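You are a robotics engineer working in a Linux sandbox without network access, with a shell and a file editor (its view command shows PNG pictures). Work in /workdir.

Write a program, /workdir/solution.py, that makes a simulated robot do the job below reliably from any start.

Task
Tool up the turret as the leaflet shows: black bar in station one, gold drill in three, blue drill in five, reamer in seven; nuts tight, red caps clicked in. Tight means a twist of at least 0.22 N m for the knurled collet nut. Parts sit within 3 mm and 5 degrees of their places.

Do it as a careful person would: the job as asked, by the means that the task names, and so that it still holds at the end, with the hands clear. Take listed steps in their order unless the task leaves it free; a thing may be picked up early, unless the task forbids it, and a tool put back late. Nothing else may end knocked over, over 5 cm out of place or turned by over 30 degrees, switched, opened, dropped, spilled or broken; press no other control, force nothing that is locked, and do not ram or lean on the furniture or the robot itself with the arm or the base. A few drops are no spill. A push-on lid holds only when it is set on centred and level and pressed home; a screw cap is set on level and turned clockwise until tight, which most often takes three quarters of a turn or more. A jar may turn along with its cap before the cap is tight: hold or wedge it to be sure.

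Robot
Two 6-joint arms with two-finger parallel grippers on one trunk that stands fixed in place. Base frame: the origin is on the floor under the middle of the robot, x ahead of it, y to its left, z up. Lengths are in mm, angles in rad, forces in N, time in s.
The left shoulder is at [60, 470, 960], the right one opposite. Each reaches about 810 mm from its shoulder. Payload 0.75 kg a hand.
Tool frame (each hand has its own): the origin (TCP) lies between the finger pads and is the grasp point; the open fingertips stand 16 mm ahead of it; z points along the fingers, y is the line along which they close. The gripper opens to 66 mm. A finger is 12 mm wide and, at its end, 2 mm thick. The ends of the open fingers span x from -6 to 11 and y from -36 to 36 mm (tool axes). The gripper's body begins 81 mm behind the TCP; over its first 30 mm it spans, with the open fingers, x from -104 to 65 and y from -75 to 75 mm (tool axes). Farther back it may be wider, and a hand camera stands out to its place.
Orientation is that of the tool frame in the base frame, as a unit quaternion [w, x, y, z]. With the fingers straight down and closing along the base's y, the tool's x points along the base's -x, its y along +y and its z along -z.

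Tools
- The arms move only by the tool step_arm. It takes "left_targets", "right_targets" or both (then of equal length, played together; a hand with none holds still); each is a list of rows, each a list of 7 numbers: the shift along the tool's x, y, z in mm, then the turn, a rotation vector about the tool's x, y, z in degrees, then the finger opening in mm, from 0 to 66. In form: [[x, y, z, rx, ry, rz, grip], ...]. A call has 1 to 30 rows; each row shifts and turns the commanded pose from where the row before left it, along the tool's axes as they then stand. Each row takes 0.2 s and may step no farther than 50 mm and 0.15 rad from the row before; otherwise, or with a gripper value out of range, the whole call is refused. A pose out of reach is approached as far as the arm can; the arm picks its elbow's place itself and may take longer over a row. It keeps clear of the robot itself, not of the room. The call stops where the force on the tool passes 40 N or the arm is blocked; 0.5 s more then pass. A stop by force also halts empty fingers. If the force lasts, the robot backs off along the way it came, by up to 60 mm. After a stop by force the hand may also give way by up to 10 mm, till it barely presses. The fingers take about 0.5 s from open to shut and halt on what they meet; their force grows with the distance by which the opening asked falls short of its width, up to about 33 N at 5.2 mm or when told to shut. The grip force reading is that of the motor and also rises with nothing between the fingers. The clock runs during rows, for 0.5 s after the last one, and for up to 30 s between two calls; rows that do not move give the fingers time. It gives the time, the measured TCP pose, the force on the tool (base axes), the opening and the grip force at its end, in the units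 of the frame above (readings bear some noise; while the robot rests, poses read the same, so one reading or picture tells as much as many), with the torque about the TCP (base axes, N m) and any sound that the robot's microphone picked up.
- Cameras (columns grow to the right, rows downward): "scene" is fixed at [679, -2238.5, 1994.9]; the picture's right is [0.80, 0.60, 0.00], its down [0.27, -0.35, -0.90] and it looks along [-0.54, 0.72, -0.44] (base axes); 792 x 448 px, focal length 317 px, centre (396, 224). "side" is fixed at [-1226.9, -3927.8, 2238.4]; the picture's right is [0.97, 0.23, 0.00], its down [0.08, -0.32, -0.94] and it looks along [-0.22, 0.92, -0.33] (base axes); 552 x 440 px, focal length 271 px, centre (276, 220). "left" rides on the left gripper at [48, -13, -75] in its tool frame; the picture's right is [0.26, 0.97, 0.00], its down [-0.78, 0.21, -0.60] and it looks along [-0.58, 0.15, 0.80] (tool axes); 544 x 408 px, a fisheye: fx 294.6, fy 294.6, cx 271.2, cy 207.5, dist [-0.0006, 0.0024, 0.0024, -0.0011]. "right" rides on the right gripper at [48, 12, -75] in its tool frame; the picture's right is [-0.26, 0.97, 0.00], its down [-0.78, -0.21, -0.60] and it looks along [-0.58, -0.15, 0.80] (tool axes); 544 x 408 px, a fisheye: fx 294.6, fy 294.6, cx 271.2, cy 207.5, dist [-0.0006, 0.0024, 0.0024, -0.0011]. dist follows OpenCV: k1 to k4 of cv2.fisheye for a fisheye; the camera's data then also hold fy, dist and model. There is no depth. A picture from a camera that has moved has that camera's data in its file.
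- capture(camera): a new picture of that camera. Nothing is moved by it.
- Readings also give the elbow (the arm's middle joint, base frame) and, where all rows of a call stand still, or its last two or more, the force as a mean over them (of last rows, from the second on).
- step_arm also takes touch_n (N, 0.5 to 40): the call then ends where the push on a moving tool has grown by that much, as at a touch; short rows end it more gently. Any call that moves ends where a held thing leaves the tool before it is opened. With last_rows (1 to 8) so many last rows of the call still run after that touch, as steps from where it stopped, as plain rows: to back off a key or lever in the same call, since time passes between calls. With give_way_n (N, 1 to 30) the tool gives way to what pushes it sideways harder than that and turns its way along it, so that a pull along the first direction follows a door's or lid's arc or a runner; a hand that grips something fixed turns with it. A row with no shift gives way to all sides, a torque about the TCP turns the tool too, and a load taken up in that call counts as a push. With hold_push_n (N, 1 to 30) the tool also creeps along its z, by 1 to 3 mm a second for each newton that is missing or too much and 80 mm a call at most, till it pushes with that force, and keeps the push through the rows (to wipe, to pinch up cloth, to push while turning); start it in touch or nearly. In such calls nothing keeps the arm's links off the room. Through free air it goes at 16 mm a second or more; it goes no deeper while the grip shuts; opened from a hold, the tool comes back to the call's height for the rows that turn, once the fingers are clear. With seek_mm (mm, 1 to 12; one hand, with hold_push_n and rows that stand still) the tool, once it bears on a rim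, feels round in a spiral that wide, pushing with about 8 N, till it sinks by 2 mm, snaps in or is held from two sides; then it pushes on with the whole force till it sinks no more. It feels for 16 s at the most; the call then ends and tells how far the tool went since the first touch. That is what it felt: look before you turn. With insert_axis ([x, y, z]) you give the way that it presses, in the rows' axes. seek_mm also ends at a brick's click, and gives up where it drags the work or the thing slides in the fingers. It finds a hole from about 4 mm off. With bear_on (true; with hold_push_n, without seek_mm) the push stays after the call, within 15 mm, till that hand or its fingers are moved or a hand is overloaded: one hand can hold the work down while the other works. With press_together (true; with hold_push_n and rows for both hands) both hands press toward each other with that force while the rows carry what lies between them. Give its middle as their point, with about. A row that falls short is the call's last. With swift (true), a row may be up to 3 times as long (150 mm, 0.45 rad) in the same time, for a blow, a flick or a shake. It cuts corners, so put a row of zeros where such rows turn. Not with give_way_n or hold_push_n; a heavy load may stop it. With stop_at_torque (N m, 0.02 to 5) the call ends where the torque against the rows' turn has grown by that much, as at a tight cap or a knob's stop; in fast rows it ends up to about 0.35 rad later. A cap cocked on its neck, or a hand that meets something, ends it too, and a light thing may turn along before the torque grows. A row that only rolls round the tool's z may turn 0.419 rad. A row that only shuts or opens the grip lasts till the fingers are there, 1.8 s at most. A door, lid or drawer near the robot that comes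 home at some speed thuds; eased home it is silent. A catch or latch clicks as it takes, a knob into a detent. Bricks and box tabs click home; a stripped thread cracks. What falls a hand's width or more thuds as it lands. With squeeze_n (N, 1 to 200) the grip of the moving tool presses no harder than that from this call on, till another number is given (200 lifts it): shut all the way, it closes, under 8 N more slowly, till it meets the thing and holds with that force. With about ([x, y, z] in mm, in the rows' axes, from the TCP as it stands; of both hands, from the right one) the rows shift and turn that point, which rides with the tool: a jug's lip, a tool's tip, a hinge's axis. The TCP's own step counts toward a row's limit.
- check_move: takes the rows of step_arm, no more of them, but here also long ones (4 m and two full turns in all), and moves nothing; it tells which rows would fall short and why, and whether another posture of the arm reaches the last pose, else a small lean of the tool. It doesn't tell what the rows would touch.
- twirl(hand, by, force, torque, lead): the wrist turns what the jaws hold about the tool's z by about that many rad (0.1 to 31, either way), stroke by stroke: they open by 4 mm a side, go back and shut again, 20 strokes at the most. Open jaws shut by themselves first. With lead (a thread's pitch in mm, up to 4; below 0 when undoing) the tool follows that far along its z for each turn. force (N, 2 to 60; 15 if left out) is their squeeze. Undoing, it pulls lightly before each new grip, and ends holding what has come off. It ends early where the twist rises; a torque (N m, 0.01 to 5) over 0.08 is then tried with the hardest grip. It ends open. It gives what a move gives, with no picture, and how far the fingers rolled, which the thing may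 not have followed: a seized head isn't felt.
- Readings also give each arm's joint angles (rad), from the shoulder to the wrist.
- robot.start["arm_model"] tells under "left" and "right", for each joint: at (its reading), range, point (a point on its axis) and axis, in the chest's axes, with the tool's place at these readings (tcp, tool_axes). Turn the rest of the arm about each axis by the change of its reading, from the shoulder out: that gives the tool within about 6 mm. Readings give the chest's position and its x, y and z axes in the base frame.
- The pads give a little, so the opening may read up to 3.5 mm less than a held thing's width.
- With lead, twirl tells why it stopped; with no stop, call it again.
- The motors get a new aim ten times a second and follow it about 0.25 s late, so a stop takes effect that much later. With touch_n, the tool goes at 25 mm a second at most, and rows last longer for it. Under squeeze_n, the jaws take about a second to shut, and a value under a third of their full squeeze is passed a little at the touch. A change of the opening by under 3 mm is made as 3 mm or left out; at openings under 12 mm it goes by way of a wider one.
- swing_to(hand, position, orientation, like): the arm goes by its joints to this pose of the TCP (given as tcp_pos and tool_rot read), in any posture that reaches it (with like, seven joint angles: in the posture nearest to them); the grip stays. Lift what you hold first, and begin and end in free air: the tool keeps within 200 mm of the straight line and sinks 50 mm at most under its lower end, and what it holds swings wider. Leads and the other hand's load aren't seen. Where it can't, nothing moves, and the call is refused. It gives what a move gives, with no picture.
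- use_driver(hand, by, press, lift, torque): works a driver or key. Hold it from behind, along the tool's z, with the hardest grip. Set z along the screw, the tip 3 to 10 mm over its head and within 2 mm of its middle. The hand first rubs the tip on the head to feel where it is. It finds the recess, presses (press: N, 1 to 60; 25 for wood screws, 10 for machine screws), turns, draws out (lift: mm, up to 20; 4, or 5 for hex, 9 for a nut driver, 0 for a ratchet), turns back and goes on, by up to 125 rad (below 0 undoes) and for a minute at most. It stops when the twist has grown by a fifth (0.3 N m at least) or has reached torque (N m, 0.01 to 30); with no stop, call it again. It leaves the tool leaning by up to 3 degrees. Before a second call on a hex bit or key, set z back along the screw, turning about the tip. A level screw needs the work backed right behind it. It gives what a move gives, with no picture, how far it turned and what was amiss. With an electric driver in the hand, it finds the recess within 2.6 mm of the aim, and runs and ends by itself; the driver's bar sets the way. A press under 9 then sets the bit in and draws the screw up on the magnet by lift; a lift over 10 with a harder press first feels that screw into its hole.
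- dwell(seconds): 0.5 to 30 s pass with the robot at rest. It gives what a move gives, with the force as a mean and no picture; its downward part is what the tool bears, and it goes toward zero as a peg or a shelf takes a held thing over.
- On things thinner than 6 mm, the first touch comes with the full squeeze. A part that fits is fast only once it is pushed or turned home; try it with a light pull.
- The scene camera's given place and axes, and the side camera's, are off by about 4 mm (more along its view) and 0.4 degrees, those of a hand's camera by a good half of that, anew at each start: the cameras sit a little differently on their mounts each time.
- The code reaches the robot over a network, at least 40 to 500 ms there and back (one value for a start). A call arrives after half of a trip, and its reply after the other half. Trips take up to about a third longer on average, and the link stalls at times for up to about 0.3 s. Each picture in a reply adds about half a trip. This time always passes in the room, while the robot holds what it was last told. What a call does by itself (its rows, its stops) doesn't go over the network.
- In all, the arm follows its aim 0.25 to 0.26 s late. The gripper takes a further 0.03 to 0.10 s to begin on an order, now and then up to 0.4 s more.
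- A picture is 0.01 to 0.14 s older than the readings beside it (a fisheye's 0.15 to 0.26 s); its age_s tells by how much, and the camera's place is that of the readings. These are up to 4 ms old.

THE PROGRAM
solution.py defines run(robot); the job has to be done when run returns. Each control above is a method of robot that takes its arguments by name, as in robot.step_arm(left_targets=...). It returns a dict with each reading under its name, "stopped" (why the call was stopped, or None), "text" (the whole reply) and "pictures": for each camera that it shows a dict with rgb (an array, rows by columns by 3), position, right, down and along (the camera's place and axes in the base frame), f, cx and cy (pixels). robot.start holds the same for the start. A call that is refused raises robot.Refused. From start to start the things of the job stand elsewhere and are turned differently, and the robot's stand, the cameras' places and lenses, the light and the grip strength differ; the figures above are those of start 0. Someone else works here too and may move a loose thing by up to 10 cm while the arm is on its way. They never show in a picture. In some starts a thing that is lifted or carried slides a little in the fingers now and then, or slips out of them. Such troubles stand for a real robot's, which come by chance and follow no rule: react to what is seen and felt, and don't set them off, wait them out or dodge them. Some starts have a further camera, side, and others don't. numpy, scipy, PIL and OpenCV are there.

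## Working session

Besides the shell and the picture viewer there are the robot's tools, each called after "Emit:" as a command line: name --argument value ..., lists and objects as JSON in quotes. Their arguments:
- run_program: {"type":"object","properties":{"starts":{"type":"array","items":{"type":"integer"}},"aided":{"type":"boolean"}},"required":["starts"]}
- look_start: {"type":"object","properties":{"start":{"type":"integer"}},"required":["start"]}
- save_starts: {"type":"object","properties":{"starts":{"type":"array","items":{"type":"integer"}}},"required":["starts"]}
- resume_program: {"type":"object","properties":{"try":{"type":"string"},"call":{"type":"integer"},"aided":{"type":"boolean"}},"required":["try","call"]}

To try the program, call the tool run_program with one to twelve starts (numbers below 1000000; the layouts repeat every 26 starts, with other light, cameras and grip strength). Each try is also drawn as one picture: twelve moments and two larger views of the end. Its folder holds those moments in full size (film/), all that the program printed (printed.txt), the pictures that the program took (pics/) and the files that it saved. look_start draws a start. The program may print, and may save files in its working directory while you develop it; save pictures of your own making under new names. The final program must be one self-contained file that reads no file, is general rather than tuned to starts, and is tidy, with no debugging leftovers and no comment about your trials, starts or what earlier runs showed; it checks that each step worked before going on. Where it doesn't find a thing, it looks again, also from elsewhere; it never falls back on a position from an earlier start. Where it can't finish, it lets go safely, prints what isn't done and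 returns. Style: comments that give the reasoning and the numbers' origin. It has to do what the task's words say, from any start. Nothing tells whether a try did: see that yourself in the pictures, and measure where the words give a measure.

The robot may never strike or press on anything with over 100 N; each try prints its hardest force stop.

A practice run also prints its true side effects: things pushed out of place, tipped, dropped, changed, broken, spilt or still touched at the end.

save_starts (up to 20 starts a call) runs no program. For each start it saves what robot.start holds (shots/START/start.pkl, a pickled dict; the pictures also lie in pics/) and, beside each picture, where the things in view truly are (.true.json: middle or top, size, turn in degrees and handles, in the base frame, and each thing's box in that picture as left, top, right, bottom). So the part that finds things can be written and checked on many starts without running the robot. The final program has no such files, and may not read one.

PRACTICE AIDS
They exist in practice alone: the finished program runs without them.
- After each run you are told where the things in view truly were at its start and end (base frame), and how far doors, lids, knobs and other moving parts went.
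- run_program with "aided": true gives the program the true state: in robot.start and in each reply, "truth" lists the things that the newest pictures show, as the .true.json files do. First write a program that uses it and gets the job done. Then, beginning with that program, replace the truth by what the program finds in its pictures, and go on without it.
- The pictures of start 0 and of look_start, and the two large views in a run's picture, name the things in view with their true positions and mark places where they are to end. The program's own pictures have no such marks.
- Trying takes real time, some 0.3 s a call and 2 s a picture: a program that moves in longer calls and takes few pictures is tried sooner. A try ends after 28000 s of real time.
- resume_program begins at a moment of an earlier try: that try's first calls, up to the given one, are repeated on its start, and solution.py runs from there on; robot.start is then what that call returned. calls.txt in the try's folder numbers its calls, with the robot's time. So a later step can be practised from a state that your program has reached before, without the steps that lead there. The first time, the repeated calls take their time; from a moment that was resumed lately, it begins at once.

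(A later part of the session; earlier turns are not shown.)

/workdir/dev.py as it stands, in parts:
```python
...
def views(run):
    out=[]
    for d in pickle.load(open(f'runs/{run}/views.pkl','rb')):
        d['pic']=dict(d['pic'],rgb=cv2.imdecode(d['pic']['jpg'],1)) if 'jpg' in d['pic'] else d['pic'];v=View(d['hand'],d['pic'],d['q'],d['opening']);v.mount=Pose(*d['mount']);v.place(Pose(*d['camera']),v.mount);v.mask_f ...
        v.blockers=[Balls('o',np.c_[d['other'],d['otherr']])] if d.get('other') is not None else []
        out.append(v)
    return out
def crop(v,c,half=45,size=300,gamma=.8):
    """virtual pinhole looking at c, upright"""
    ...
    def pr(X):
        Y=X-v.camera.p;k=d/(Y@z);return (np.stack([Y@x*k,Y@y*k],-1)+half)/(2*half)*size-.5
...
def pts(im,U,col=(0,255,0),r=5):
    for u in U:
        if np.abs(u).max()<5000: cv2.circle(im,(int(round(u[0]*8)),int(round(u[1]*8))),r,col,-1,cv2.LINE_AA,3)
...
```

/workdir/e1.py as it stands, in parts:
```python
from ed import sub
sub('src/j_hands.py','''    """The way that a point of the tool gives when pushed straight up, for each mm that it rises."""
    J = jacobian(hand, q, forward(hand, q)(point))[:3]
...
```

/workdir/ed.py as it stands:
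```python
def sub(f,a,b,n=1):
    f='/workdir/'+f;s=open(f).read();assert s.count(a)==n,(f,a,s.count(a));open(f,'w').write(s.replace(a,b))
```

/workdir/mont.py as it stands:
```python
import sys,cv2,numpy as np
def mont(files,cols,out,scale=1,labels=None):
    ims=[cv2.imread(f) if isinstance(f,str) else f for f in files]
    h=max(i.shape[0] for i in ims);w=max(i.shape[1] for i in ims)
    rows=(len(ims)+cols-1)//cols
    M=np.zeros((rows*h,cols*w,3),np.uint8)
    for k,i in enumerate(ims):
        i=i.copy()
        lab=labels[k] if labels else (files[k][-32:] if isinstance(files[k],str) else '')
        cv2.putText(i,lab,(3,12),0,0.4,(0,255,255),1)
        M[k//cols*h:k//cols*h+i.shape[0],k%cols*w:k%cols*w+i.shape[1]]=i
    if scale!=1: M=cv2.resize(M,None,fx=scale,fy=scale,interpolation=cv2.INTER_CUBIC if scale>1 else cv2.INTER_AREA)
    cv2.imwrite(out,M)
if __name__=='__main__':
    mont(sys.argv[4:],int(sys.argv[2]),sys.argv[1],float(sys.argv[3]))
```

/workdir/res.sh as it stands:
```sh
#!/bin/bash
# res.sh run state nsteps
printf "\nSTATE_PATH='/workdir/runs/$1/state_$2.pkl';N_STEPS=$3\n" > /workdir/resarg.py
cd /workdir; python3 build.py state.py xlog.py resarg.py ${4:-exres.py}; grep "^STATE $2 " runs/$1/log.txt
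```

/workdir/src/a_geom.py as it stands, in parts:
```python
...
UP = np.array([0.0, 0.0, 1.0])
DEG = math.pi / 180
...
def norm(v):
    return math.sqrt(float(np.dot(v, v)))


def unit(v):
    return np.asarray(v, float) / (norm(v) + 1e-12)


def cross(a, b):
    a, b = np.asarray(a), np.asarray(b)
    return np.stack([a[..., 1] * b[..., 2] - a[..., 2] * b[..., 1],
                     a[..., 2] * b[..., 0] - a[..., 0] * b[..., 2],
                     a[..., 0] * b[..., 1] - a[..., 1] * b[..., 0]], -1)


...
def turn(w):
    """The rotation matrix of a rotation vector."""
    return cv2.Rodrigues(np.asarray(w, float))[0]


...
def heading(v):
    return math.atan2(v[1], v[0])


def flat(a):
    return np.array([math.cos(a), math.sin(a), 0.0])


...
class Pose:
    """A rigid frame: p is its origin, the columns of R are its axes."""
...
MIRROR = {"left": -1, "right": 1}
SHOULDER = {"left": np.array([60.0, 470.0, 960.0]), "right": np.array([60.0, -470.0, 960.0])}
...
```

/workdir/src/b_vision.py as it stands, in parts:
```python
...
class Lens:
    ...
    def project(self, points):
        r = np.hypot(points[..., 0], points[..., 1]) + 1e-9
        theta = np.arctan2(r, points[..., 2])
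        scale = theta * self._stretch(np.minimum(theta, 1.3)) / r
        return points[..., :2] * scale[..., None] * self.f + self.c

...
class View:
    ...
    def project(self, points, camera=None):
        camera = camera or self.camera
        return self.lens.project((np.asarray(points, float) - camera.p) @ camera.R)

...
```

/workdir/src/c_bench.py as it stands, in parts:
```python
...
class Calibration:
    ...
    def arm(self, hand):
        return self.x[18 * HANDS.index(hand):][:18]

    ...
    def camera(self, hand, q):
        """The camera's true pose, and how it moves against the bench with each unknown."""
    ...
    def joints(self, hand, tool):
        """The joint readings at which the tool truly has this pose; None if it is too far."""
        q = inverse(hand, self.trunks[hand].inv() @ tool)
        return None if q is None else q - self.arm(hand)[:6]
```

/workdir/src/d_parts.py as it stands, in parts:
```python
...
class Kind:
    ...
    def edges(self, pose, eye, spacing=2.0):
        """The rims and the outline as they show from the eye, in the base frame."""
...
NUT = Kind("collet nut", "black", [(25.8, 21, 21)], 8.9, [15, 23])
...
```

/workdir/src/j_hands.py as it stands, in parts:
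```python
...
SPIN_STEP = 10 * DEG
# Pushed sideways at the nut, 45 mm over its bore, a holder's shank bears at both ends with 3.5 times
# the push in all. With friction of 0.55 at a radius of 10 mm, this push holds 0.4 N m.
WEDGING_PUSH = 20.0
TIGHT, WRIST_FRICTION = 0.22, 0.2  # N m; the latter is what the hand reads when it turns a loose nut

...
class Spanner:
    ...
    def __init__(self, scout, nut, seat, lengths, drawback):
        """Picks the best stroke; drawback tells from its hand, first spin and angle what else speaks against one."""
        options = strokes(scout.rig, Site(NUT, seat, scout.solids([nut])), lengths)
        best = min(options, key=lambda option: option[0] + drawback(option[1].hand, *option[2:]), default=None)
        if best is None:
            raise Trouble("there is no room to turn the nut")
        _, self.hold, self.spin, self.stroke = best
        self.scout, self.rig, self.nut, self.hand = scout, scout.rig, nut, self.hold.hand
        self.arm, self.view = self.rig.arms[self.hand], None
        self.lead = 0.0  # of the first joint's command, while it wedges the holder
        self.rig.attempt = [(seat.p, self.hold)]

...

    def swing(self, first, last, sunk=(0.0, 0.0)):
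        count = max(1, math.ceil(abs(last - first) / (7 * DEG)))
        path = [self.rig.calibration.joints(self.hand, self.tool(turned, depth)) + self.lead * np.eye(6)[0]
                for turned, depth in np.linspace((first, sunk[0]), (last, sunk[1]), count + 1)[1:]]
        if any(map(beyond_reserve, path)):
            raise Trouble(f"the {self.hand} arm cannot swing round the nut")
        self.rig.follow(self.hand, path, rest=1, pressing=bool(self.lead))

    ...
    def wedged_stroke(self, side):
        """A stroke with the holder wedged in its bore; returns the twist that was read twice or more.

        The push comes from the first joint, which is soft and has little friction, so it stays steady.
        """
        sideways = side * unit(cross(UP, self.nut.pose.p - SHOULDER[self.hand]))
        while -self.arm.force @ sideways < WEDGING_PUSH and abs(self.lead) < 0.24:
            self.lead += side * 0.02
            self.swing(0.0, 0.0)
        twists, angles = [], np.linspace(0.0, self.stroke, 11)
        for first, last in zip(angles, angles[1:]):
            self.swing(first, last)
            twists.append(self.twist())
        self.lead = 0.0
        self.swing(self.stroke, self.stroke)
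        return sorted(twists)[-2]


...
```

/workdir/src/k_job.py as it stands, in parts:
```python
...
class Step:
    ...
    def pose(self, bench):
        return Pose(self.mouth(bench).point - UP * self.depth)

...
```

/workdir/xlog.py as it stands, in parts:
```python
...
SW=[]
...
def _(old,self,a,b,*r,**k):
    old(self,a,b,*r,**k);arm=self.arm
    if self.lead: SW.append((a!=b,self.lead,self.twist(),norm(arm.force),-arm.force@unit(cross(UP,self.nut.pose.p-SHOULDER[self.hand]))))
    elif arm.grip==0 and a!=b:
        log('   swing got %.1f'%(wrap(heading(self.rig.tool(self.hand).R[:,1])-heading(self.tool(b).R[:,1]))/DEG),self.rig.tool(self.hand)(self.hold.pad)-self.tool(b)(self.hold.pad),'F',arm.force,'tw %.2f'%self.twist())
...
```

Emit:
resume_program --try "041_start107" --call 479 --aided true

```text
start 107: the program ran to its end; ended at 905 s after 133 calls; force stops 0; side effects: collet nut is still touched; picture: runs/055_start107/film.png
truly, at the start (base frame, mm): boring holder middle [440.0, 299.0, 775.0], turned 180.0 degrees; boring holder middle [378.0, 109.0, 775.0], turned 173.0 degrees; reducing sleeve middle [482.0, -414.0, 759.0], turned -146.0 degrees; collet holder middle [363.0, 344.0, 778.0], turned -130.0 degrees; collet holder middle [660.0, 129.0, 778.0], turned -146.0 degrees; spring collet middle [628.0, -424.0, 759.0], turned -170.0 degrees; short spot drill middle [605.0, -338.0, 785.0], turned -90.0 degrees; knurled collet nut middle [564.0, 439.0, 753.0], turned 29.0 degrees; knurled collet nut middle [453.0, 175.0, 753.0], turned 19.0 degrees; blanking cap middle [392.0, -34.0, 754.0], turned -164.0 degrees; blanking cap middle [383.0, -262.0, 754.0], turned -64.0 degrees; blanking cap middle [387.0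, -170.0, 754.0], turned -80.0 degrees; blanking cap middle [418.0, -95.0, 754.0], turned 11.0 degrees
truly, at the end (base frame, mm): boring holder middle [378.0, 109.0, 775.0], turned 173.0 degrees; collet holder middle [545.0, 103.0, 805.0], turned -33.0 degrees; spring collet middle [545.0, -63.0, 835.0], turned 115.0 degrees; collet holder middle [545.0, -63.0, 804.0], turned -138.0 degrees; spring collet middle [544.0, 101.0, 836.0], turned 147.0 degrees; twist drill middle [545.0, -62.0, 872.0], turned -77.0 degrees; boring bar middle [605.0, -227.0, 794.0], turned -90.0 degrees; reamer middle [544.0, 100.0, 868.0], turned -46.0 degrees; short spot drill middle [605.0, -338.0, 785.0], turned -90.0 degrees; knurled collet nut middle [544.0, 102.0, 846.0], turned 122.0 degrees; blanking cap middle [604.0, 79.0, 802.0], turned -179.0 degrees; blanking cap middle [486.0, -39.0, 802.0], turned 115.0 degrees; blanking cap middle [486.0, 79.0, 802.0], turned 115.0 degrees; leaflet middle [839.0, 100.0, 873.0], turned -80.0 degrees
TROUBLE the left arm was stopped in row 2 (left hand): the arm was blocked; the commanded pose is now the measured one
```

```bash
cd /workdir; grep  "SPANNER\|wedge\|rel\|AT\|TROU\|!!" runs/055_start107/log.txt | cut -c1-230
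```

```text
STATE 0 call 0 t 639.5
 AT the collet nut of station 7 v [5] a0.65 c1.00 n135 [ 1.9 -1.1 96.8] home True T[-1.7  1.   1.3] t0/1 y116 t 696.3
SPANNER left lean 30 spin 20 stroke 120 off -5 call 42
    T[-1.7  1.   1.3] t0/1 y116 w 41.0 [h-16.0 rel 132.0 t0 z851.0] q [ 48.  51.  51. -35.  67.  75.]
 AT the collet nut of station 7 v [7, 8] a0.62 c1.00 n275 [ 0.5 -0.5 92.3] home True T[-0.3  0.6 -0.2] t0/1 y124 t 887.8
SPANNER left lean 20 spin 340 stroke 30 off 0 call 116
    T[-0.3  0.6 -0.2] t0/1 y124 w 41.0 [h-32.0 rel 156.0 t0 z845.0] q [ 41.  46.  59. -13.  56.  23.]
      !! 132 stopped in row 2 (left hand): the arm was blocked; the commanded pose is now the measured one None
   wedge None lead 0.14 tw0 -0.28 push -14>-14 maxF 22  w 41.0 [h-33.0 rel 155.0 t2 z846.0] call 133
PRINT TROUBLE the left arm was stopped in row 2 (left hand): the arm was blocked; the commanded pose is now the measured one call 133
```

```bash
cd /workdir; grep -n "MIRROR\|^def links\|^def jacobian" src/a_geom.py | head; sed -n '/^def links/,/^def inverse/p' src/a_geom.py
```

```text
126:MIRROR = {"left": -1, "right": 1}
136:def links(hand, q):
138:    s = MIRROR[hand]
154:def jacobian(hand, q, point=None):
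163:    s = MIRROR[hand]
def links(hand, q):
    """The tool's pose, the joints' places (shoulder, elbow, wrist) and their six axes."""
    s = MIRROR[hand]
    R1 = about_z(s * q[0])
    R2 = R1 @ about_y(q[1])
    R3 = R2 @ about_y(q[2])
    R4 = R3 @ about_z(s * q[3])
    R6 = R4 @ about_y(q[4]) @ about_z(s * q[5])
    elbow = SHOULDER[hand] + R2 @ UPPER_ARM
    wrist = elbow + R3[:, 2] * FOREARM
    axes = np.array([s * UP, R1[:, 1], R1[:, 1], s * R3[:, 2], R4[:, 1], s * R6[:, 2]])
    return Pose(wrist + R6[:, 2] * WRIST_TO_TCP, R6), np.array([SHOULDER[hand], elbow, wrist]), axes


def forward(hand, q):
    return links(hand, q)[0]


def jacobian(hand, q, point=None):
    """Shift of the point (the TCP if none is given) and turn of the tool for each joint."""
    tool, places, axes = links(hand, q)
    lever = (tool.p if point is None else point) - places[[0, 0, 1, 2, 2, 2]]
    return np.hstack([cross(axes, lever), axes]).T


def inverse(hand, pose):
```

```bash
cd /workdir; python3 - <<'EOF'
from ed import sub
p='src/j_hands.py'
sub(p,'''# Pushed sideways at the nut, 45 mm over its bore, a holder's shank bears at both ends with 3.5 times
# the push in all. With friction of 0.55 at a radius of 10 mm, this push holds 0.4 N m.
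WEDGING_PUSH = 20.0
''','''# A lead of the soft first joint pushes the nut sideways with a steady 13 to 17 N (much more counts as a
# blocked arm). The holder's shank then bears with 3.5 times that on its bore; with friction of 0.55 at a
# radius of 10 mm, and with its weight, it holds 0.35 N m or more. Leaning the hand that way adds to it.
WEDGING_LEAD, WEDGING_LEAN = 0.115, 4 * DEG
''')
sub(p,'''        self.lead = 0.0  # of the first joint's command, while it wedges the holder
''','''        self.side = 0  # that to which it wedges the holder: 1 is the left as seen from the shoulder
''')
sub(p,'''    def swing(self, first, last, sunk=(0.0, 0.0)):
        count = max(1, math.ceil(abs(last - first) / (7 * DEG)))
        path = [self.rig.calibration.joints(self.hand, self.tool(turned, depth)) + self.lead * np.eye(6)[0]
                for turned, depth in np.linspace((first, sunk[0]), (last, sunk[1]), count + 1)[1:]]
''','''    def posture(self, turned, sunk):
        tool, inward = self.tool(turned, sunk), flat(heading(SHOULDER[self.hand] - self.nut.pose.p))
        tool = tool.turned(turn(inward * self.side * WEDGING_LEAN), tool(self.hold.pad))
        return self.rig.calibration.joints(self.hand, tool) + MIRROR[self.hand] * self.side * WEDGING_LEAD * np.eye(6)[0]

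    def swing(self, first, last, sunk=(0.0, 0.0)):
        count = max(1, math.ceil(abs(last - first) / (7 * DEG)))
        path = [self.posture(*stage) for stage in np.linspace((first, sunk[0]), (last, sunk[1]), count + 1)[1:]]
''')
sub(p,'pressing=bool(self.lead))','pressing=bool(self.side))')
sub(p,'''        """A stroke with the holder wedged in its bore; returns the twist that was read twice or more.

        The push comes from the first joint, which is soft and has little friction, so it stays steady.
        """
        sideways = side * unit(cross(UP, self.nut.pose.p - SHOULDER[self.hand]))
        while -self.arm.force @ sideways < WEDGING_PUSH and abs(self.lead) < 0.24:
            self.lead += side * 0.02
            self.swing(0.0, 0.0)
        twists, angles = [], np.linspace(0.0, self.stroke, 11)
''','''        """A stroke with the holder wedged in its bore; returns the twist that was read twice or more."""
        self.side, twists, angles = side, [], np.linspace(0.0, self.stroke, 11)
        self.swing(0.0, 0.0)
''')
sub(p,'''        self.lead = 0.0
        self.swing(self.stroke''','''        self.side = 0
        self.swing(self.stroke''')
sub('xlog.py','if self.lead: SW.append((a!=b,self.lead,','if self.side: SW.append((a!=b,self.side,')
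EOF
./res.sh 041_start107 10 2
```

```text
STATE 10 call 479 t 639.4
```

Emit:
resume_program --try "041_start107" --call 479 --aided true

```text
start 107: the program ran to its end; ended at 1539 s after 708 calls; force stops 0; side effects: collet nut is still touched; picture: runs/056_start107/film.png
truly, at the start (base frame, mm): boring holder middle [440.0, 299.0, 775.0], turned 180.0 degrees; boring holder middle [378.0, 109.0, 775.0], turned 173.0 degrees; reducing sleeve middle [482.0, -414.0, 759.0], turned -146.0 degrees; collet holder middle [363.0, 344.0, 778.0], turned -130.0 degrees; collet holder middle [660.0, 129.0, 778.0], turned -146.0 degrees; spring collet middle [628.0, -424.0, 759.0], turned -170.0 degrees; short spot drill middle [605.0, -338.0, 785.0], turned -90.0 degrees; knurled collet nut middle [564.0, 439.0, 753.0], turned 29.0 degrees; knurled collet nut middle [453.0, 175.0, 753.0], turned 19.0 degrees; blanking cap middle [392.0, -34.0, 754.0], turned -164.0 degrees; blanking cap middle [383.0, -262.0, 754.0], turned -64.0 degrees; blanking cap middle [387.0, -170.0, 754.0], turned -80.0 degrees; blanking cap middle [418.0, -95.0, 754.0], turned 11.0 degrees
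truly, at the end (base frame, mm): reducing sleeve middle [735.0, -190.0, 759.0], turned -180.0 degrees; boring holder middle [378.0, 109.0, 775.0], turned 173.0 degrees; reducing sleeve middle [482.0, -414.0, 759.0], turned -146.0 degrees; collet holder middle [545.0, 103.0, 804.0], turned 4.0 degrees; spring collet middle [545.0, -63.0, 835.0], turned 116.0 degrees; collet holder middle [545.0, -63.0, 804.0], turned -138.0 degrees; twist drill middle [545.0, -63.0, 872.0], turned -77.0 degrees; boring bar middle [605.0, -227.0, 794.0], turned -90.0 degrees; short spot drill middle [605.0, -338.0, 785.0], turned -90.0 degrees; knurled collet nut middle [549.0, -63.0, 925.0], turned -112.0 degrees; knurled collet nut middle [545.0, 103.0, 845.0], turned 114.0 degrees; blanking cap middle [604.0, 79.0, 802.0], turned -179.0 degrees; blanking cap middle [604.0, -39.0, 802.0], turned 155.0 degrees; blanking cap middle [486.0, -39.0, 802.0], turned 115.0 degrees; blanking cap middle [486.0, 79.0, 802.0], turned 115.0 degrees; leaflet middle [839.0, 100.0, 873.0], turned -80.0 degrees
TROUBLE the collet nut does not go in
```

```bash
cd /workdir; grep  "SPANNER\|wedge\|rel\|AT\|TROU\|!!" runs/056_start107/log.txt | cut -c1-230
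```

```text
STATE 0 call 0 t 639.5
 AT the collet nut of station 7 v [5] a0.65 c1.00 n136 [ 2.  -1.1 96.8] home True T[-1.8  1.   1.3] t0/1 y123 t 696.4
SPANNER left lean 30 spin 20 stroke 120 off -5 call 42
    T[-1.8  1.   1.3] t0/1 y123 w 40.2 [h-15.0 rel 138.0 t0 z851.0] q [ 48.  52.  51. -35.  68.  76.]
 AT the collet nut of station 7 v [7, 8] a0.61 c1.00 n273 [ 0.2 -0.6 92.4] home True T[-0.   0.7 -0.2] t0/1 y123 t 890.2
SPANNER left lean 20 spin 340 stroke 30 off 0 call 117
    T[-0.   0.7 -0.2] t0/1 y123 w 41.0 [h-35.0 rel 158.0 t0 z845.0] q [ 41.  46.  59. -13.  56.  24.]
   wedge 0.10 lead 1.00 tw0 -0.12 push 14>14 maxF 24 -0.10 -0.17 -0.12 -0.17 -0.13 -0.13 -0.04 0.06 0.10 0.16 w 40.2 [h-38.0 rel 125.0 t1 z845.0] call 140
   wedge 0.20 lead -1.00 tw0 -0.28 push -16>-13 maxF 25 0.20 0.16 0.23 0.09 0.04 -0.06 0.05 0.18 0.07 0.14 w 40.2 [h-65.0 rel 120.0 t0 z845.0] call 158
   wedge 0.30 lead 1.00 tw0 -0.23 push 12>14 maxF 26 -0.01 0.05 -0.00 -0.00 -0.10 0.02 0.30 0.34 0.12 0.15 w 40.2 [h-92.0 rel 119.0 t1 z845.0] call 177
   wedge 0.19 lead -1.00 tw0 -0.20 push -13>-12 maxF 22 0.13 0.01 0.13 0.23 0.19 0.04 0.06 -0.08 -0.15 -0.11 w 40.1 [h-123.0 rel 118.0 t0 z845.0] call 194
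   wedge 0.13 lead 1.00 tw0 -0.26 push 15>15 maxF 24 0.04 0.13 0.11 0.08 0.01 -0.05 -0.04 -0.06 0.00 0.19 w 40.2 [h-151.0 rel 118.0 t1 z845.0] call 211
   wedge 0.23 lead -1.00 tw0 -0.22 push -15>-14 maxF 24 0.07 0.29 -0.05 0.09 0.01 0.14 0.21 0.23 0.02 0.05 w 40.1 [h178.0 rel 117.0 t0 z845.0] call 228
   wedge 0.12 lead 1.00 tw0 -0.32 push 14>14 maxF 27 -0.05 -0.03 -0.14 -0.09 0.12 0.11 0.12 0.10 -0.01 0.05 w 40.2 [h150.0 rel 117.0 t0 z845.0] call 246
   wedge 0.23 lead -1.00 tw0 -0.27 push -16>-14 maxF 26 0.08 0.23 0.25 0.20 0.04 0.02 -0.03 -0.09 0.06 0.14 w 40.1 [h119.0 rel 116.0 t0 z845.0] call 263
   wedge 0.16 lead 1.00 tw0 -0.24 push 13>14 maxF 24 0.04 -0.02 -0.01 -0.06 -0.04 -0.08 -0.01 0.17 0.16 0.09 w 40.2 [h91.0 rel 116.0 t0 z845.0] call 279
   wedge 0.18 lead -1.00 tw0 -0.21 push -15>-13 maxF 23 0.03 0.06 -0.03 0.15 0.22 0.17 0.18 0.04 0.07 -0.05 w 40.1 [h60.0 rel 115.0 t0 z845.0] call 296
   wedge 0.10 lead 1.00 tw0 -0.41 push 14>13 maxF 27 -0.05 -0.07 0.10 0.20 0.07 0.08 0.07 0.08 0.05 -0.07 w 40.2 [h32.0 rel 115.0 t0 z845.0] call 313
   wedge 0.19 lead -1.00 tw0 0.00 push -14>-13 maxF 23 0.27 0.19 0.06 0.07 -0.06 0.00 0.11 0.14 0.13 0.04 w 40.1 [h1.0 rel 114.0 t0 z845.0] call 331
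   wedge 0.14 lead 1.00 tw0 -0.34 push 14>14 maxF 24 -0.04 -0.03 -0.07 -0.08 -0.04 0.07 0.21 0.14 0.08 0.01 w 40.2 [h-28.0 rel 114.0 t1 z845.0] call 348
   wedge 0.21 lead -1.00 tw0 -0.29 push -16>-13 maxF 23 -0.03 0.15 0.16 0.28 0.21 0.04 -0.07 -0.14 0.00 -0.00 w 40.2 [h-59.0 rel 114.0 t1 z845.0] call 364
   wedge 0.14 lead 1.00 tw0 -0.15 push 13>14 maxF 23 0.10 0.10 0.05 0.01 0.02 -0.08 -0.03 0.11 0.21 0.14 w 40.1 [h-87.0 rel 113.0 t0 z845.0] call 382
   wedge 0.13 lead -1.00 tw0 -0.17 push -14>-13 maxF 26 0.06 0.01 0.02 -0.00 0.16 0.13 0.03 0.05 0.03 -0.03 w 40.1 [h-117.0 rel 113.0 t0 z845.0] call 399
   wedge 0.11 lead 1.00 tw0 -0.29 push 15>14 maxF 25 -0.05 -0.10 0.02 0.08 0.07 0.03 0.11 0.08 0.03 0.11 w 40.2 [h-146.0 rel 113.0 t0 z845.0] call 415
   wedge 0.28 lead -1.00 tw0 -0.28 push -16>-14 maxF 24 0.29 0.28 0.20 0.18 0.02 -0.04 0.02 0.08 0.15 0.09 w 40.1 [h-178.0 rel 113.0 t0 z845.0] call 432
   wedge 0.09 lead 1.00 tw0 -0.27 push 14>15 maxF 24 0.03 -0.01 0.01 -0.13 -0.13 0.03 0.12 0.04 0.09 -0.03 w 40.2 [h154.0 rel 112.0 t1 z845.0] call 451
   wedge 0.22 lead -1.00 tw0 -0.34 push -15>-14 maxF 25 0.12 0.03 0.22 0.22 0.09 0.05 0.05 -0.04 -0.08 0.05 w 40.1 [h123.0 rel 112.0 t0 z845.0] call 468
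   wedge 0.16 lead 1.00 tw0 -0.20 push 14>14 maxF 27 0.06 0.12 0.16 0.03 0.05 0.02 -0.04 0.03 0.12 0.26 w 40.2 [h96.0 rel 112.0 t1 z845.0] call 485
   wedge 0.10 lead -1.00 tw0 -0.22 push -16>-13 maxF 23 0.04 0.08 -0.02 -0.00 0.05 0.10 0.15 0.09 0.08 0.10 w 40.1 [h64.0 rel 112.0 t0 z845.0] call 502
   wedge 0.11 lead 1.00 tw0 -0.32 push 15>14 maxF 25 0.00 -0.05 -0.08 0.06 0.12 0.04 0.11 0.06 0.06 0.06 w 40.2 [h35.0 rel 112.0 t0 z845.0] call 519
   wedge 0.26 lead -1.00 tw0 -0.29 push -14>-14 maxF 22 0.31 0.26 0.16 0.21 0.09 0.04 -0.15 0.15 0.19 0.11 w 40.2 [h4.0 rel 111.0 t1 z845.0] call 537
STATE 1 call 540 t 1332.8
PRINT TROUBLE the collet nut does not go in call 708
```

```bash
cd /workdir; sed -n '/^STATE 1 /,$p' runs/056_start107/log.txt | cut -c1-420
```

```text
STATE 1 call 540 t 1332.8
DO the collet nut of station 3 3 f 0
TAKE collet nut left lean 140 h15 spin 230 open 58 cost 0.7 [ 19.3 419.6  25.6] lift 22.0 call 540 t 1332.8
  confirm v [10, 11] [1, 0] a0.67 c1.00 d [ 0.6  0.  -0.2] T[-0.9 -0.6  0.5] t0/180 y29
  look v12(free) a0.71 n84 dfoot [0.2 0.2 0.8] dax 1.1 corr [-0. -0.  0.] T[-0.2 -0.2  0.2] t0/179 y29
 PUT [-191.2 -103.5   21. ] spin 0 cost 1.9 lift 22.0 w 41.2 call 553
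  look v13 a0.71 n83 dfoot [ 0.1 -0.3 -0.6] dax 0.9 corr [-0.3 -0.2 -0.1] T[-0.1  0.3 -0.5] t92/90 y-121
   feel_down True 1.2,-2.3,22.6(0) 1.3,-2.5,19.8(-2) 1.0,0.3,15.7(-1) 0.7,1.6,10.1(1) 0.1,3.6,2.2(5) 0.5,2.7,1.2(-2) 1.3,1.3,1.2(-4) 2.4,-1.0,0.6(-6) F [-4.  13.4  8.4] lead [-3.   0.8 -6.1] call 565
   lower None 2.4,-1.0,0.6(-6) F [-4.  13.4  8.4] lead [-3.   0.8 -6.1] call 565
TAKE collet nut right lean 50 h15 spin 0 open 58 cost 0.6 [-191.2 -103.5   21. ] lift 22.0 call 569 t 1382.7
  confirm v [14, 15] [1, 0] a0.62 c1.00 d [ 0.8 -3.   0.1] T[ 0.4 -0.7 -0.2] t90/90 y-121
  look v16(free) a0.48 n111 dfoot [-0.6 -0.1  0.8] dax 2.2 corr [ 0. -0.  0.] T[-0.3  0.3 -0.8] t90/92 y-121
 PUT [ -0.1 -83.   98.2] spin 350 cost 0.7 lift 112.0 w 41.0 call 584
  look v17 a0.51 n111 dfoot [-0.3 -0.1  0.1] dax 0.0 corr [ 0.   0.1 -0.1] T[ 0.5  0.1 -0.1] t178/0 y-105
  mouth [ 0.3 -0.1 -0. ] a0.33 T[-0.4  0.2  0.1] t0/0 y-77
   feel_down True 1.8,0.2,18.3(0) 0.9,-2.2,12.6(1) 1.3,-2.1,9.4(-1) 1.4,-2.2,7.3(-1) 1.3,-2.4,2.9(2) 1.0,-2.4,-0.6(1) 0.8,-1.5,-2.3(-1) 1.2,-1.0,-4.0(-1) 0.3,0.5,-5.3(-1) F [1.  1.3 1.8] lead [0. 0. 0.] call 596
  look v18 a0.50 n98 dfoot [ 0.1 -0.  -0. ] dax 0.3 corr [ 0.1  0.4 -0.2] T[ 0.8 -0.4 -0.8] t178/0 y-106
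  mouth [ 0.  -0.3  0.3] a0.37 T[-0.1  0.4 -0.2] t0/0 y-77
   feel_down False -0.6,0.7,17.4(0) -0.0,0.0,16.5(-4) 1.8,1.1,16.6(-9) 3.0,1.1,15.9(-13) 4.1,1.2,15.4(-18) F [ 1.   5.3 12.1] lead [ -6.1  -1.4 -17.7] call 604
   lower None 4.1,0.8,15.7(-18) 4.1,0.9,15.7(-21) 4.7,1.1,15.5(-23) F [-1.2  1.6 15.3] lead [ -6.6  -1.5 -23.4] call 606
  look v19 a0.73 n113 dfoot [ 0.3 -0.1  0.4] dax 2.7 corr [ 0. -0. -0.] T[-0.9 -0.4  0.4] t177/3 y-106
  mouth [0. 0. 0.] a0.31 T[-1.1 -0.9  0.1] t0/0 y-75
   feel_down True 1.5,-0.1,19.6(0) 0.5,0.3,15.6(-1) -0.0,1.4,15.2(-5) -0.4,1.7,12.4(-7) -0.2,2.0,10.5(-2) -1.0,1.1,6.0(-1) -1.0,1.1,5.9(-2) -1.0,1.8,4.4(-3) -0.7,2.7,3.7(-2) -1.4,1.5,-0.5(-0) -0.9,1.0,-1.9(-1) -0.7,0.4,-3.6(-1) -0.8,0.1,-4.6(-1) F [-2.8 -3.   2. ] lead [ 0.4  0.1 -1.5] call 629
  look v20 a0.60 n99 dfoot [ 0.1 -0.1 -0. ] dax 0.0 corr [-0.  -0.  -0.2] T[-1.4  0.6 -0.7] t180/0 y-107
  mouth [-0.  -0.4  0.2] a0.34 T[-1.1 -0.5 -0.1] t0/0 y-75
   feel_down False 1.6,0.7,21.3(0) 1.3,0.0,16.9(-1) 1.8,0.3,16.0(-4) 2.3,0.5,15.9(-9) 3.2,0.7,15.8(-14) 3.7,1.0,15.9(-19) F [-0.3  0.1 13. ] lead [ -6.1  -1.2 -18.6] call 638
   lower None 3.7,0.7,16.1(-19) 4.1,0.6,16.0(-21) 4.6,0.6,15.8(-24) F [-0.8 -1.3 15.1] lead [ -6.7  -1.  -24.2] call 640
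  look v21 a0.70 n113 dfoot [-1.4  0.3  0.7] dax 1.8 corr [0.3 0.2 0.3] T[ 0.1 -0.2 -0.4] t179/2 y-108
  mouth [ 0.3 -0.  -0. ] a0.36 T[-0.5 -0.9  0.1] t0/0 y-76
   feel_down True -0.8,-1.3,18.9(0) -0.7,-0.6,19.2(-5) -0.2,1.1,19.1(-10) 0.4,1.8,19.0(-15) -0.3,1.0,14.3(-15) -0.0,1.6,13.2(-4) -0.7,1.4,9.4(-4) -0.7,1.7,5.8(0) -0.7,1.5,3.6(-0) -1.8,0.5,-0.6(2) -1.5,0.8,-0.9(-2) -1.3,0.8,-4.2(-1) F [-2.5 -0.8  2.2] lead [0. 0. 0.] call 662
  look v22 a0.61 n99 dfoot [ 0.1  0.1 -0. ] dax 0.1 corr [ 0.1  0.3 -0. ] T[-0.8 -0.6 -0.2] t179/0 y-108
  mouth [-0.  -0.2  0.1] a0.36 T[-0.1 -0.6 -0. ] t0/0 y-76
   feel_down False 2.0,1.9,19.9(0) 1.5,0.0,16.4(-1) 1.9,0.2,16.2(-5) 2.3,0.5,16.4(-10) 3.4,0.5,16.1(-14) 4.0,0.7,15.8(-19) F [ 2.4  1.6 12.1] lead [ -6.4  -0.6 -19.1] call 671
   lower None 4.0,0.4,16.0(-19) 4.1,0.5,15.7(-22) 5.1,0.7,15.2(-24) F [-0.9  0.8 14.1] lead [ -7.4  -0.7 -24.3] call 673
  look v23 a0.66 n108 dfoot [-1.2 -0.   2.2] dax 1.2 corr [0.1 0.1 0. ] T[ 0.5 -0.6 -1.4] t178/1 y-112
  mouth [ 0.3  0.2 -0.1] a0.36 T[-0.4 -1.1  0.2] t0/0 y-76
   feel_down True -0.9,0.5,26.7(0) -0.7,1.1,24.0(-2) -0.4,1.8,20.5(-1) 0.0,2.7,16.4(-1) -0.4,2.6,11.0(0) -0.9,2.1,7.2(0) -1.7,1.4,4.3(0) -2.3,0.7,1.4(0) -1.9,1.5,0.7(-2) -1.6,2.1,-1.7(-2) -1.1,1.6,-4.2(0) F [0.5 2.2 2.7] lead [0. 0. 0.] call 693
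  look v24 a0.66 n73 dfoot [ 0.1 -0.1 -0.2] dax 0.2 corr [0.1 0.2 0.1] T[-0.1 -0.2 -1.6] t176/0 y-112
  mouth [0. 0. 0.] a0.32 T[-0.1 -0.9  0.1] t0/0 y-76
   feel_down False 1.2,-0.9,18.5(0) 1.6,-2.3,17.4(-4) 2.0,-2.0,17.1(-8) 2.6,-1.6,16.8(-13) 3.3,-1.2,16.8(-18) F [-10.2 -12.2  13.5] lead [ -5.3   3.9 -17.9] call 701
   lower None 3.3,-1.2,16.8(-18) 3.8,-1.2,16.7(-21) F [-10.5 -13.   14.6] lead [ -5.7   3.9 -20.9] call 702
PRINT TROUBLE the collet nut does not go in call 708
```

```bash
cd /workdir; grep -h "STOCK" runs/041_start*/log.txt | grep -i "nut" | cut -c1-250; cat t43.py; cat dev.py | head -60; cat off.py
```

```text
STOCK missing [] odd [('collet nut', array([ 19., 420.,  13.]), 180)] call 61
from dev import *
V=views(sys.argv[1]);ims=[]
for i in map(int,sys.argv[3:]):
    v=V[i]
    if v.d['held']: k=[k for k in KIT if k.name==v.d['held'][0]][0];pose=v.tool@Pose(*v.d['held'][1])
    else:
        k=[k for k in KIT if k.name==sys.argv[2]][0];pose=[Pose(*p) for n,p in v.d['parts'] if n==k.name][0]
    c=pose(UP*k.length/2);im,pr=crop(v,c,max(k.length*.65,40),380,.7);im2=im.copy();pts(im2,pr(k.edges(pose,v.camera.p,3.0).points));cv2.putText(im,str(i),(10,30),0,1,(0,255,255),2)
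    ims.append(np.vstack([im,im2]))
cv2.imwrite('v/a.png',np.hstack(ims))
import glob,pickle,sys,time,json
for f in sorted(glob.glob('/workdir/src/*.py')): exec(compile(open(f).read(),f,'exec'))
from mont import mont
np.set_printoptions(precision=2,suppress=True,linewidth=200)
def given(p): return Pose(p['position'],Rotation.from_matrix(np.array([p['right'],p['down'],p['along']]).T).as_matrix())
def mounts_of(S): return {h:forward(h,np.array(S['arm_model'][h]['at'])[REAL_JOINTS]).inv()@given(S['pictures'][h]) for h in HANDS}
def load(run):
    L=pickle.load(open(f'runs/{run}/log.pkl','rb'));S=L[0][2];M=mounts_of(S);V=[]
    for n,k,r in L:
        for h,p in r['pictures'].items():
            if h in HANDS:
                q=np.array(r[h+'_joint angles'])[REAL_JOINTS]
                v=View(h,p,q,r[h+'_gripper_width']);v.given=given(p);v.reply=r;V.append(v)
    return S,M,V
def draw(v,E=None,cam=None,s=1.8,gamma=1,mask=False,col=(0,255,0)):
    im=cv2.resize((255*(v.rgb[...,::-1]/255)**gamma).astype(np.uint8),None,fx=s,fy=s,interpolation=cv2.INTER_CUBIC)
    if mask:
        m=cv2.resize(v.free*255,im.shape[1::-1]);im[cv2.Canny(m,50,100)>0]=(0,0,255)
    if E is not None: dots(im,v,E.points,cam,s,col)
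    return im
def dots(im,v,X,cam=None,s=1.8,col=(0,255,0)):
    for u in (v.project(X,cam)+.5)*s-.5:
        if np.abs(u).max()<5000: cv2.circle(im,(int(round(u[0]*8)),int(round(u[1]*8))),6,col,-1,cv2.LINE_AA,3)
def views(run):
    out=[]
    for d in pickle.load(open(f'runs/{run}/views.pkl','rb')):
        d['pic']=dict(d['pic'],rgb=cv2.imdecode(d['pic']['jpg'],1)) if 'jpg' in d['pic'] else d['pic'];v=View(d['hand'],d['pic'],d['q'],d['opening']);v.mount=Pose(*d['mount']);v.place(Pose(*d['camera']),v.mount);v.mask_fingers(v.mount);v.anchored=d['anchored'];v.d=d
        v.blockers=[Balls('o',np.c_[d['other'],d['otherr']])] if d.get('other') is not None else []
        out.append(v)
    return out
def crop(v,c,half=45,size=300,gamma=.8):
    """virtual pinhole looking at c, upright"""
    z=unit(c-v.camera.p);x=unit(cross(z,UP)) if abs(z[2])<.999 else np.array([0,1.,0]);y=cross(z,x)
    g=(np.arange(size)+.5)/size*2*half-half
    P=c+g[None,:,None]*x+g[:,None,None]*y
    im=sample(v.rgb,v.project(P),cv2.INTER_CUBIC)
    d=norm(c-v.camera.p)
    def pr(X):
        Y=X-v.camera.p;k=d/(Y@z);return (np.stack([Y@x*k,Y@y*k],-1)+half)/(2*half)*size-.5
    return (255*(im[...,::-1]/255)**gamma).astype(np.uint8).copy(),pr
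def pts(im,U,col=(0,255,0),r=5):
    for u in U:
        if np.abs(u).max()<5000: cv2.circle(im,(int(round(u[0]*8)),int(round(u[1]*8))),r,col,-1,cv2.LINE_AA,3)
KN={'boring holder':BORING_HOLDER,'collet holder':COLLET_HOLDER,'reducing sleeve':SLEEVE,'spring collet':COLLET,'knurled collet nut':NUT,'blanking cap':CAP,'twist drill':GOLD_DRILL,'boring bar':BLACK_BAR,'reamer':REAMER,'short spot drill':BLUE_DRILL}
def truth_of(V):
    T={(t['name'],tuple(t['centre'])):t for v in V for t in v.d['truth'] or []}
    d=[t for t in T.values() if t['name']=='twist drill'][0]['centre']
    O=np.array([round((d[0]-60)/5)*5,round((d[1]+192.5)/10)*10,740.])
    return [dict(t,c=np.array(t['centre'])-O,kind=KN.get(t['name']),foot=t['foot_top_z'][0]-740) for t in T.values()]
from dev import *
exec(open('/workdir/state.py').read())
class Fake:
    Refused=Exception
    def __init__(s):
        s.start=pickle.load(open('/workdir/shots/5/start.pkl','rb'))
KINDS={k.name:k for k in KIT}
def job_from(path):
    job=Job(Fake());set_state(job,pickle.load(open(path,'rb')))
    for h in HANDS: job.rig.arms[h].q=PARKED.copy()
    return job
def nearest(balls,solids,n=3):
    out=[]
    for s in solids:
        d=s.distance(balls[:,:3])-balls[:,3];i=d.argmin();out.append((round(float(d[i]),1),s.name,int(i),balls[i].round()))
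    return sorted(out,key=lambda t:t[0])[:n]
```

```bash
cd /workdir; ulimit -v 3000000; cat > t60.py <<'EOF'
from dev import *
V=views('056_start107');ims=[]
for i in (10,11,12,13,14,15,17,19):
    v=V[i]
    if v.d['held']: pose=v.tool@Pose(*v.d['held'][1])
    else:
        ps=[Pose(*p) for n,p in v.d['parts'] if n==NUT.name];pose=min(ps,key=lambda p:norm(v.project(p.p[None])[0]-[272,200]))
    c=pose(UP*NUT.length/2);im,pr=crop(v,c,34,240,.55);im2=im.copy();pts(im2,pr(NUT.edges(pose,v.camera.p,3.0).points));cv2.putText(im,str(i),(10,30),0,1,(0,255,255),2)
    ims.append(np.vstack([im,im2]))
cv2.imwrite('v/a.png',np.vstack([np.hstack(ims[:4]),np.hstack(ims[4:])]))
EOF
python3 t60.py
```

```text
(no output)
```

View /workdir/v/a.png

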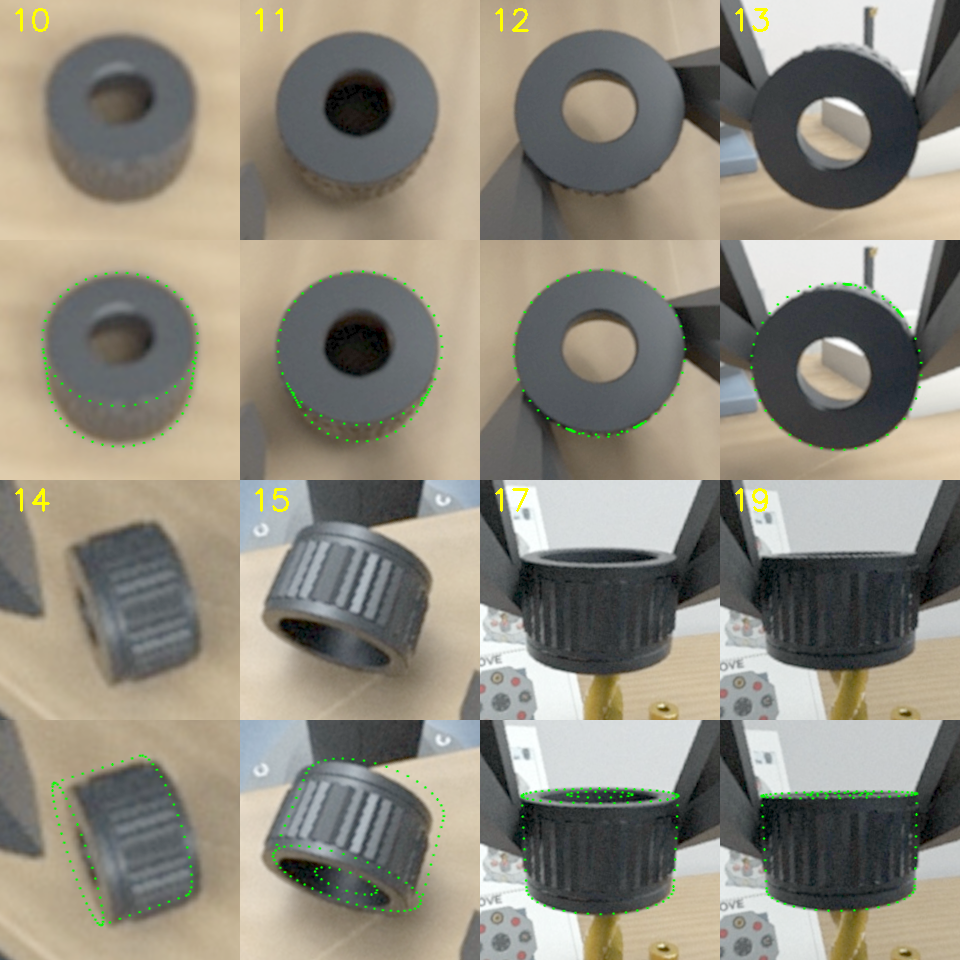

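```bash
cd /workdir; sed -n '/^class Edges/,/^def robust_step/p' src/b_vision.py; grep -n "\.bore" src/*.py
```

```text
class Edges:
    """Points on a model's edges.

    way is the edge's direction; side leads from the edge into the darker surface, and is zero
    where either side may be the darker one.
    """

    def __init__(self, points, way, side=None):
        self.points, self.way = np.asarray(points, float), np.asarray(way, float)
        self.side = np.zeros_like(self.points) if side is None else np.asarray(side, float)

    def __len__(self):
        return len(self.points)

    def __getitem__(self, keep):
        return Edges(self.points[keep], self.way[keep], self.side[keep])

    def moved(self, pose):
        return Edges(pose(self.points), self.way @ pose.R.T, self.side @ pose.R.T)

    @staticmethod
    def joined(many):
        return Edges(*(np.vstack([np.zeros((0, 3))] + [getattr(e, name) for e in many])
                       for name in ("points", "way", "side")))

    @staticmethod
    def line(a, b, spacing, side=(0, 0, 0)):
        a, b = np.asarray(a, float), np.asarray(b, float)
        n = max(2, round(norm(b - a) / spacing))
        share = (np.arange(n)[:, None] + 0.5) / n
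        return Edges(a + share * (b - a), np.tile(unit(b - a), (n, 1)), np.tile(side, (n, 1)))

    @staticmethod
    def circle(centre, radius, count, dark_inside=0, axis=UP):
        u, v = across(axis)
        a = np.arange(count)[:, None] * 2 * math.pi / count
        out = np.cos(a) * u + np.sin(a) * v
        return Edges(centre + radius * out, np.cos(a) * v - np.sin(a) * u, -dark_inside * out)


def finger_edges(opening):
    """The edges of the fingers that stand out against what lies behind: end, back and ridge."""
    lines = []
    for side in (-1, 1):
        inside = finger_points(np.array([4.0, 5.0, -7.0]), side, opening)
        for a, b, first, last in ((TIP_BACK, TIP_FRONT, 0.15, 0.85), (TIP_BACK, BLADE_HEEL, 0.03, 0.75),
                                  (TIP_OUTER, BLADE_RIDGE, 0.05, 0.95)):
            a, b = finger_points(a + np.outer([first, last], b - a), side, opening)
            lines.append(Edges.line(a, b, 1.0, inside - (a + b) / 2))
    return Edges.joined(lines)


def edge_frames(view, camera, edges):
    """Each point's pixel, the edge's normal there, and the shift along that normal for each mm."""
    pixels = view.project(edges.points, camera)
    slope = (view.project(edges.points[:, None] + 0.05 * np.eye(3), camera) - pixels[:, None]) / 0.05
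    way = np.einsum("nk,nkd->nd", edges.way, slope)
    way /= np.linalg.norm(way, axis=1)[:, None] + 1e-9
    normal = np.c_[-way[:, 1], way[:, 0]]
    return pixels, normal, np.einsum("nkd,nd->nk", slope, normal)


def find_edges(view, camera, edges, reach, masked=True):
    """Looks across each model edge for the picture's edge, up to reach pixels each way.

    Returns its offset in pixels, a weight from 0 to 1, the pixels for each mm that the point
    moves, and whether the point could be looked at.
    """
    pixels, normal, gain = edge_frames(view, camera, edges)
    steps = np.arange(-math.ceil(reach) - 2, math.ceil(reach) + 3, dtype=float)
    places = pixels[:, None] + steps[:, None] * normal[:, None]
    along = np.c_[normal[:, 1], -normal[:, 0]][:, None]
    profile = sum(sample(view.image, places + k * along) for k in (-1.0, 0.0, 1.0)) / 3
    change = (profile[:, 2:] - profile[:, :-2]) / 2
    strength = np.sqrt((change ** 2).mean(2))
    darker = np.sign((edges.side * gain).sum(1))[:, None]
    strength = np.where(darker * change.mean(2) > 0, 0, strength)
    free = view.free if masked else np.ones_like(view.free)
    clear = sample(free, places[:, 1:-1], cv2.INTER_NEAREST) > 0
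    before, middle, after = strength[:, :-2], strength[:, 1:-1], strength[:, 2:]
    peak = (middle >= before) & (middle > after) & clear[:, 1:-1]
    # The root keeps a strong stray edge from outbidding the near one.
    merit = np.where(peak, np.sqrt(middle) * np.exp(-0.5 * (steps[2:-2] / (0.7 * reach)) ** 2), 0)
    rows, best = np.arange(len(pixels)), merit.argmax(1)
    a, b, c = before[rows, best], middle[rows, best], after[rows, best]
    offset = steps[2:-2][best] + np.clip(0.5 * (a - c) / np.minimum(a - 2 * b + c, -1e-6), -0.5, 0.5)
    seen = clear[:, clear.shape[1] // 2]
    # Grain gives slopes of up to 1.5 levels a pixel; from 7.5 on an edge counts in full.
    weight = np.clip((b - 1.5) / 6, 0, 1) * (merit[rows, best] > 0) * seen
    return offset, weight, gain, seen


EDGE_NOISE = 1.0  # pixels; more than one point's scatter, as neighbours share their errors


def robust_step(rows, offset, weight, scale, prior, prior_step):
src/d_parts.py:12:        self.name, self.colour, self.bore, self.grips = name, colour, bore, grips
src/d_parts.py:86:        if self.bore and eye[2] > self.length:
src/d_parts.py:87:            found.append(Edges.circle(UP * self.length, self.bore, round(2 * math.pi * self.bore / spacing), 1))
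src/k_job.py:166:        if not part.kind.bore or part.pose.R[2, 2] < 0.99 or abs(part.pose.p[2] - scout.bench.p[2]) > 1:
```

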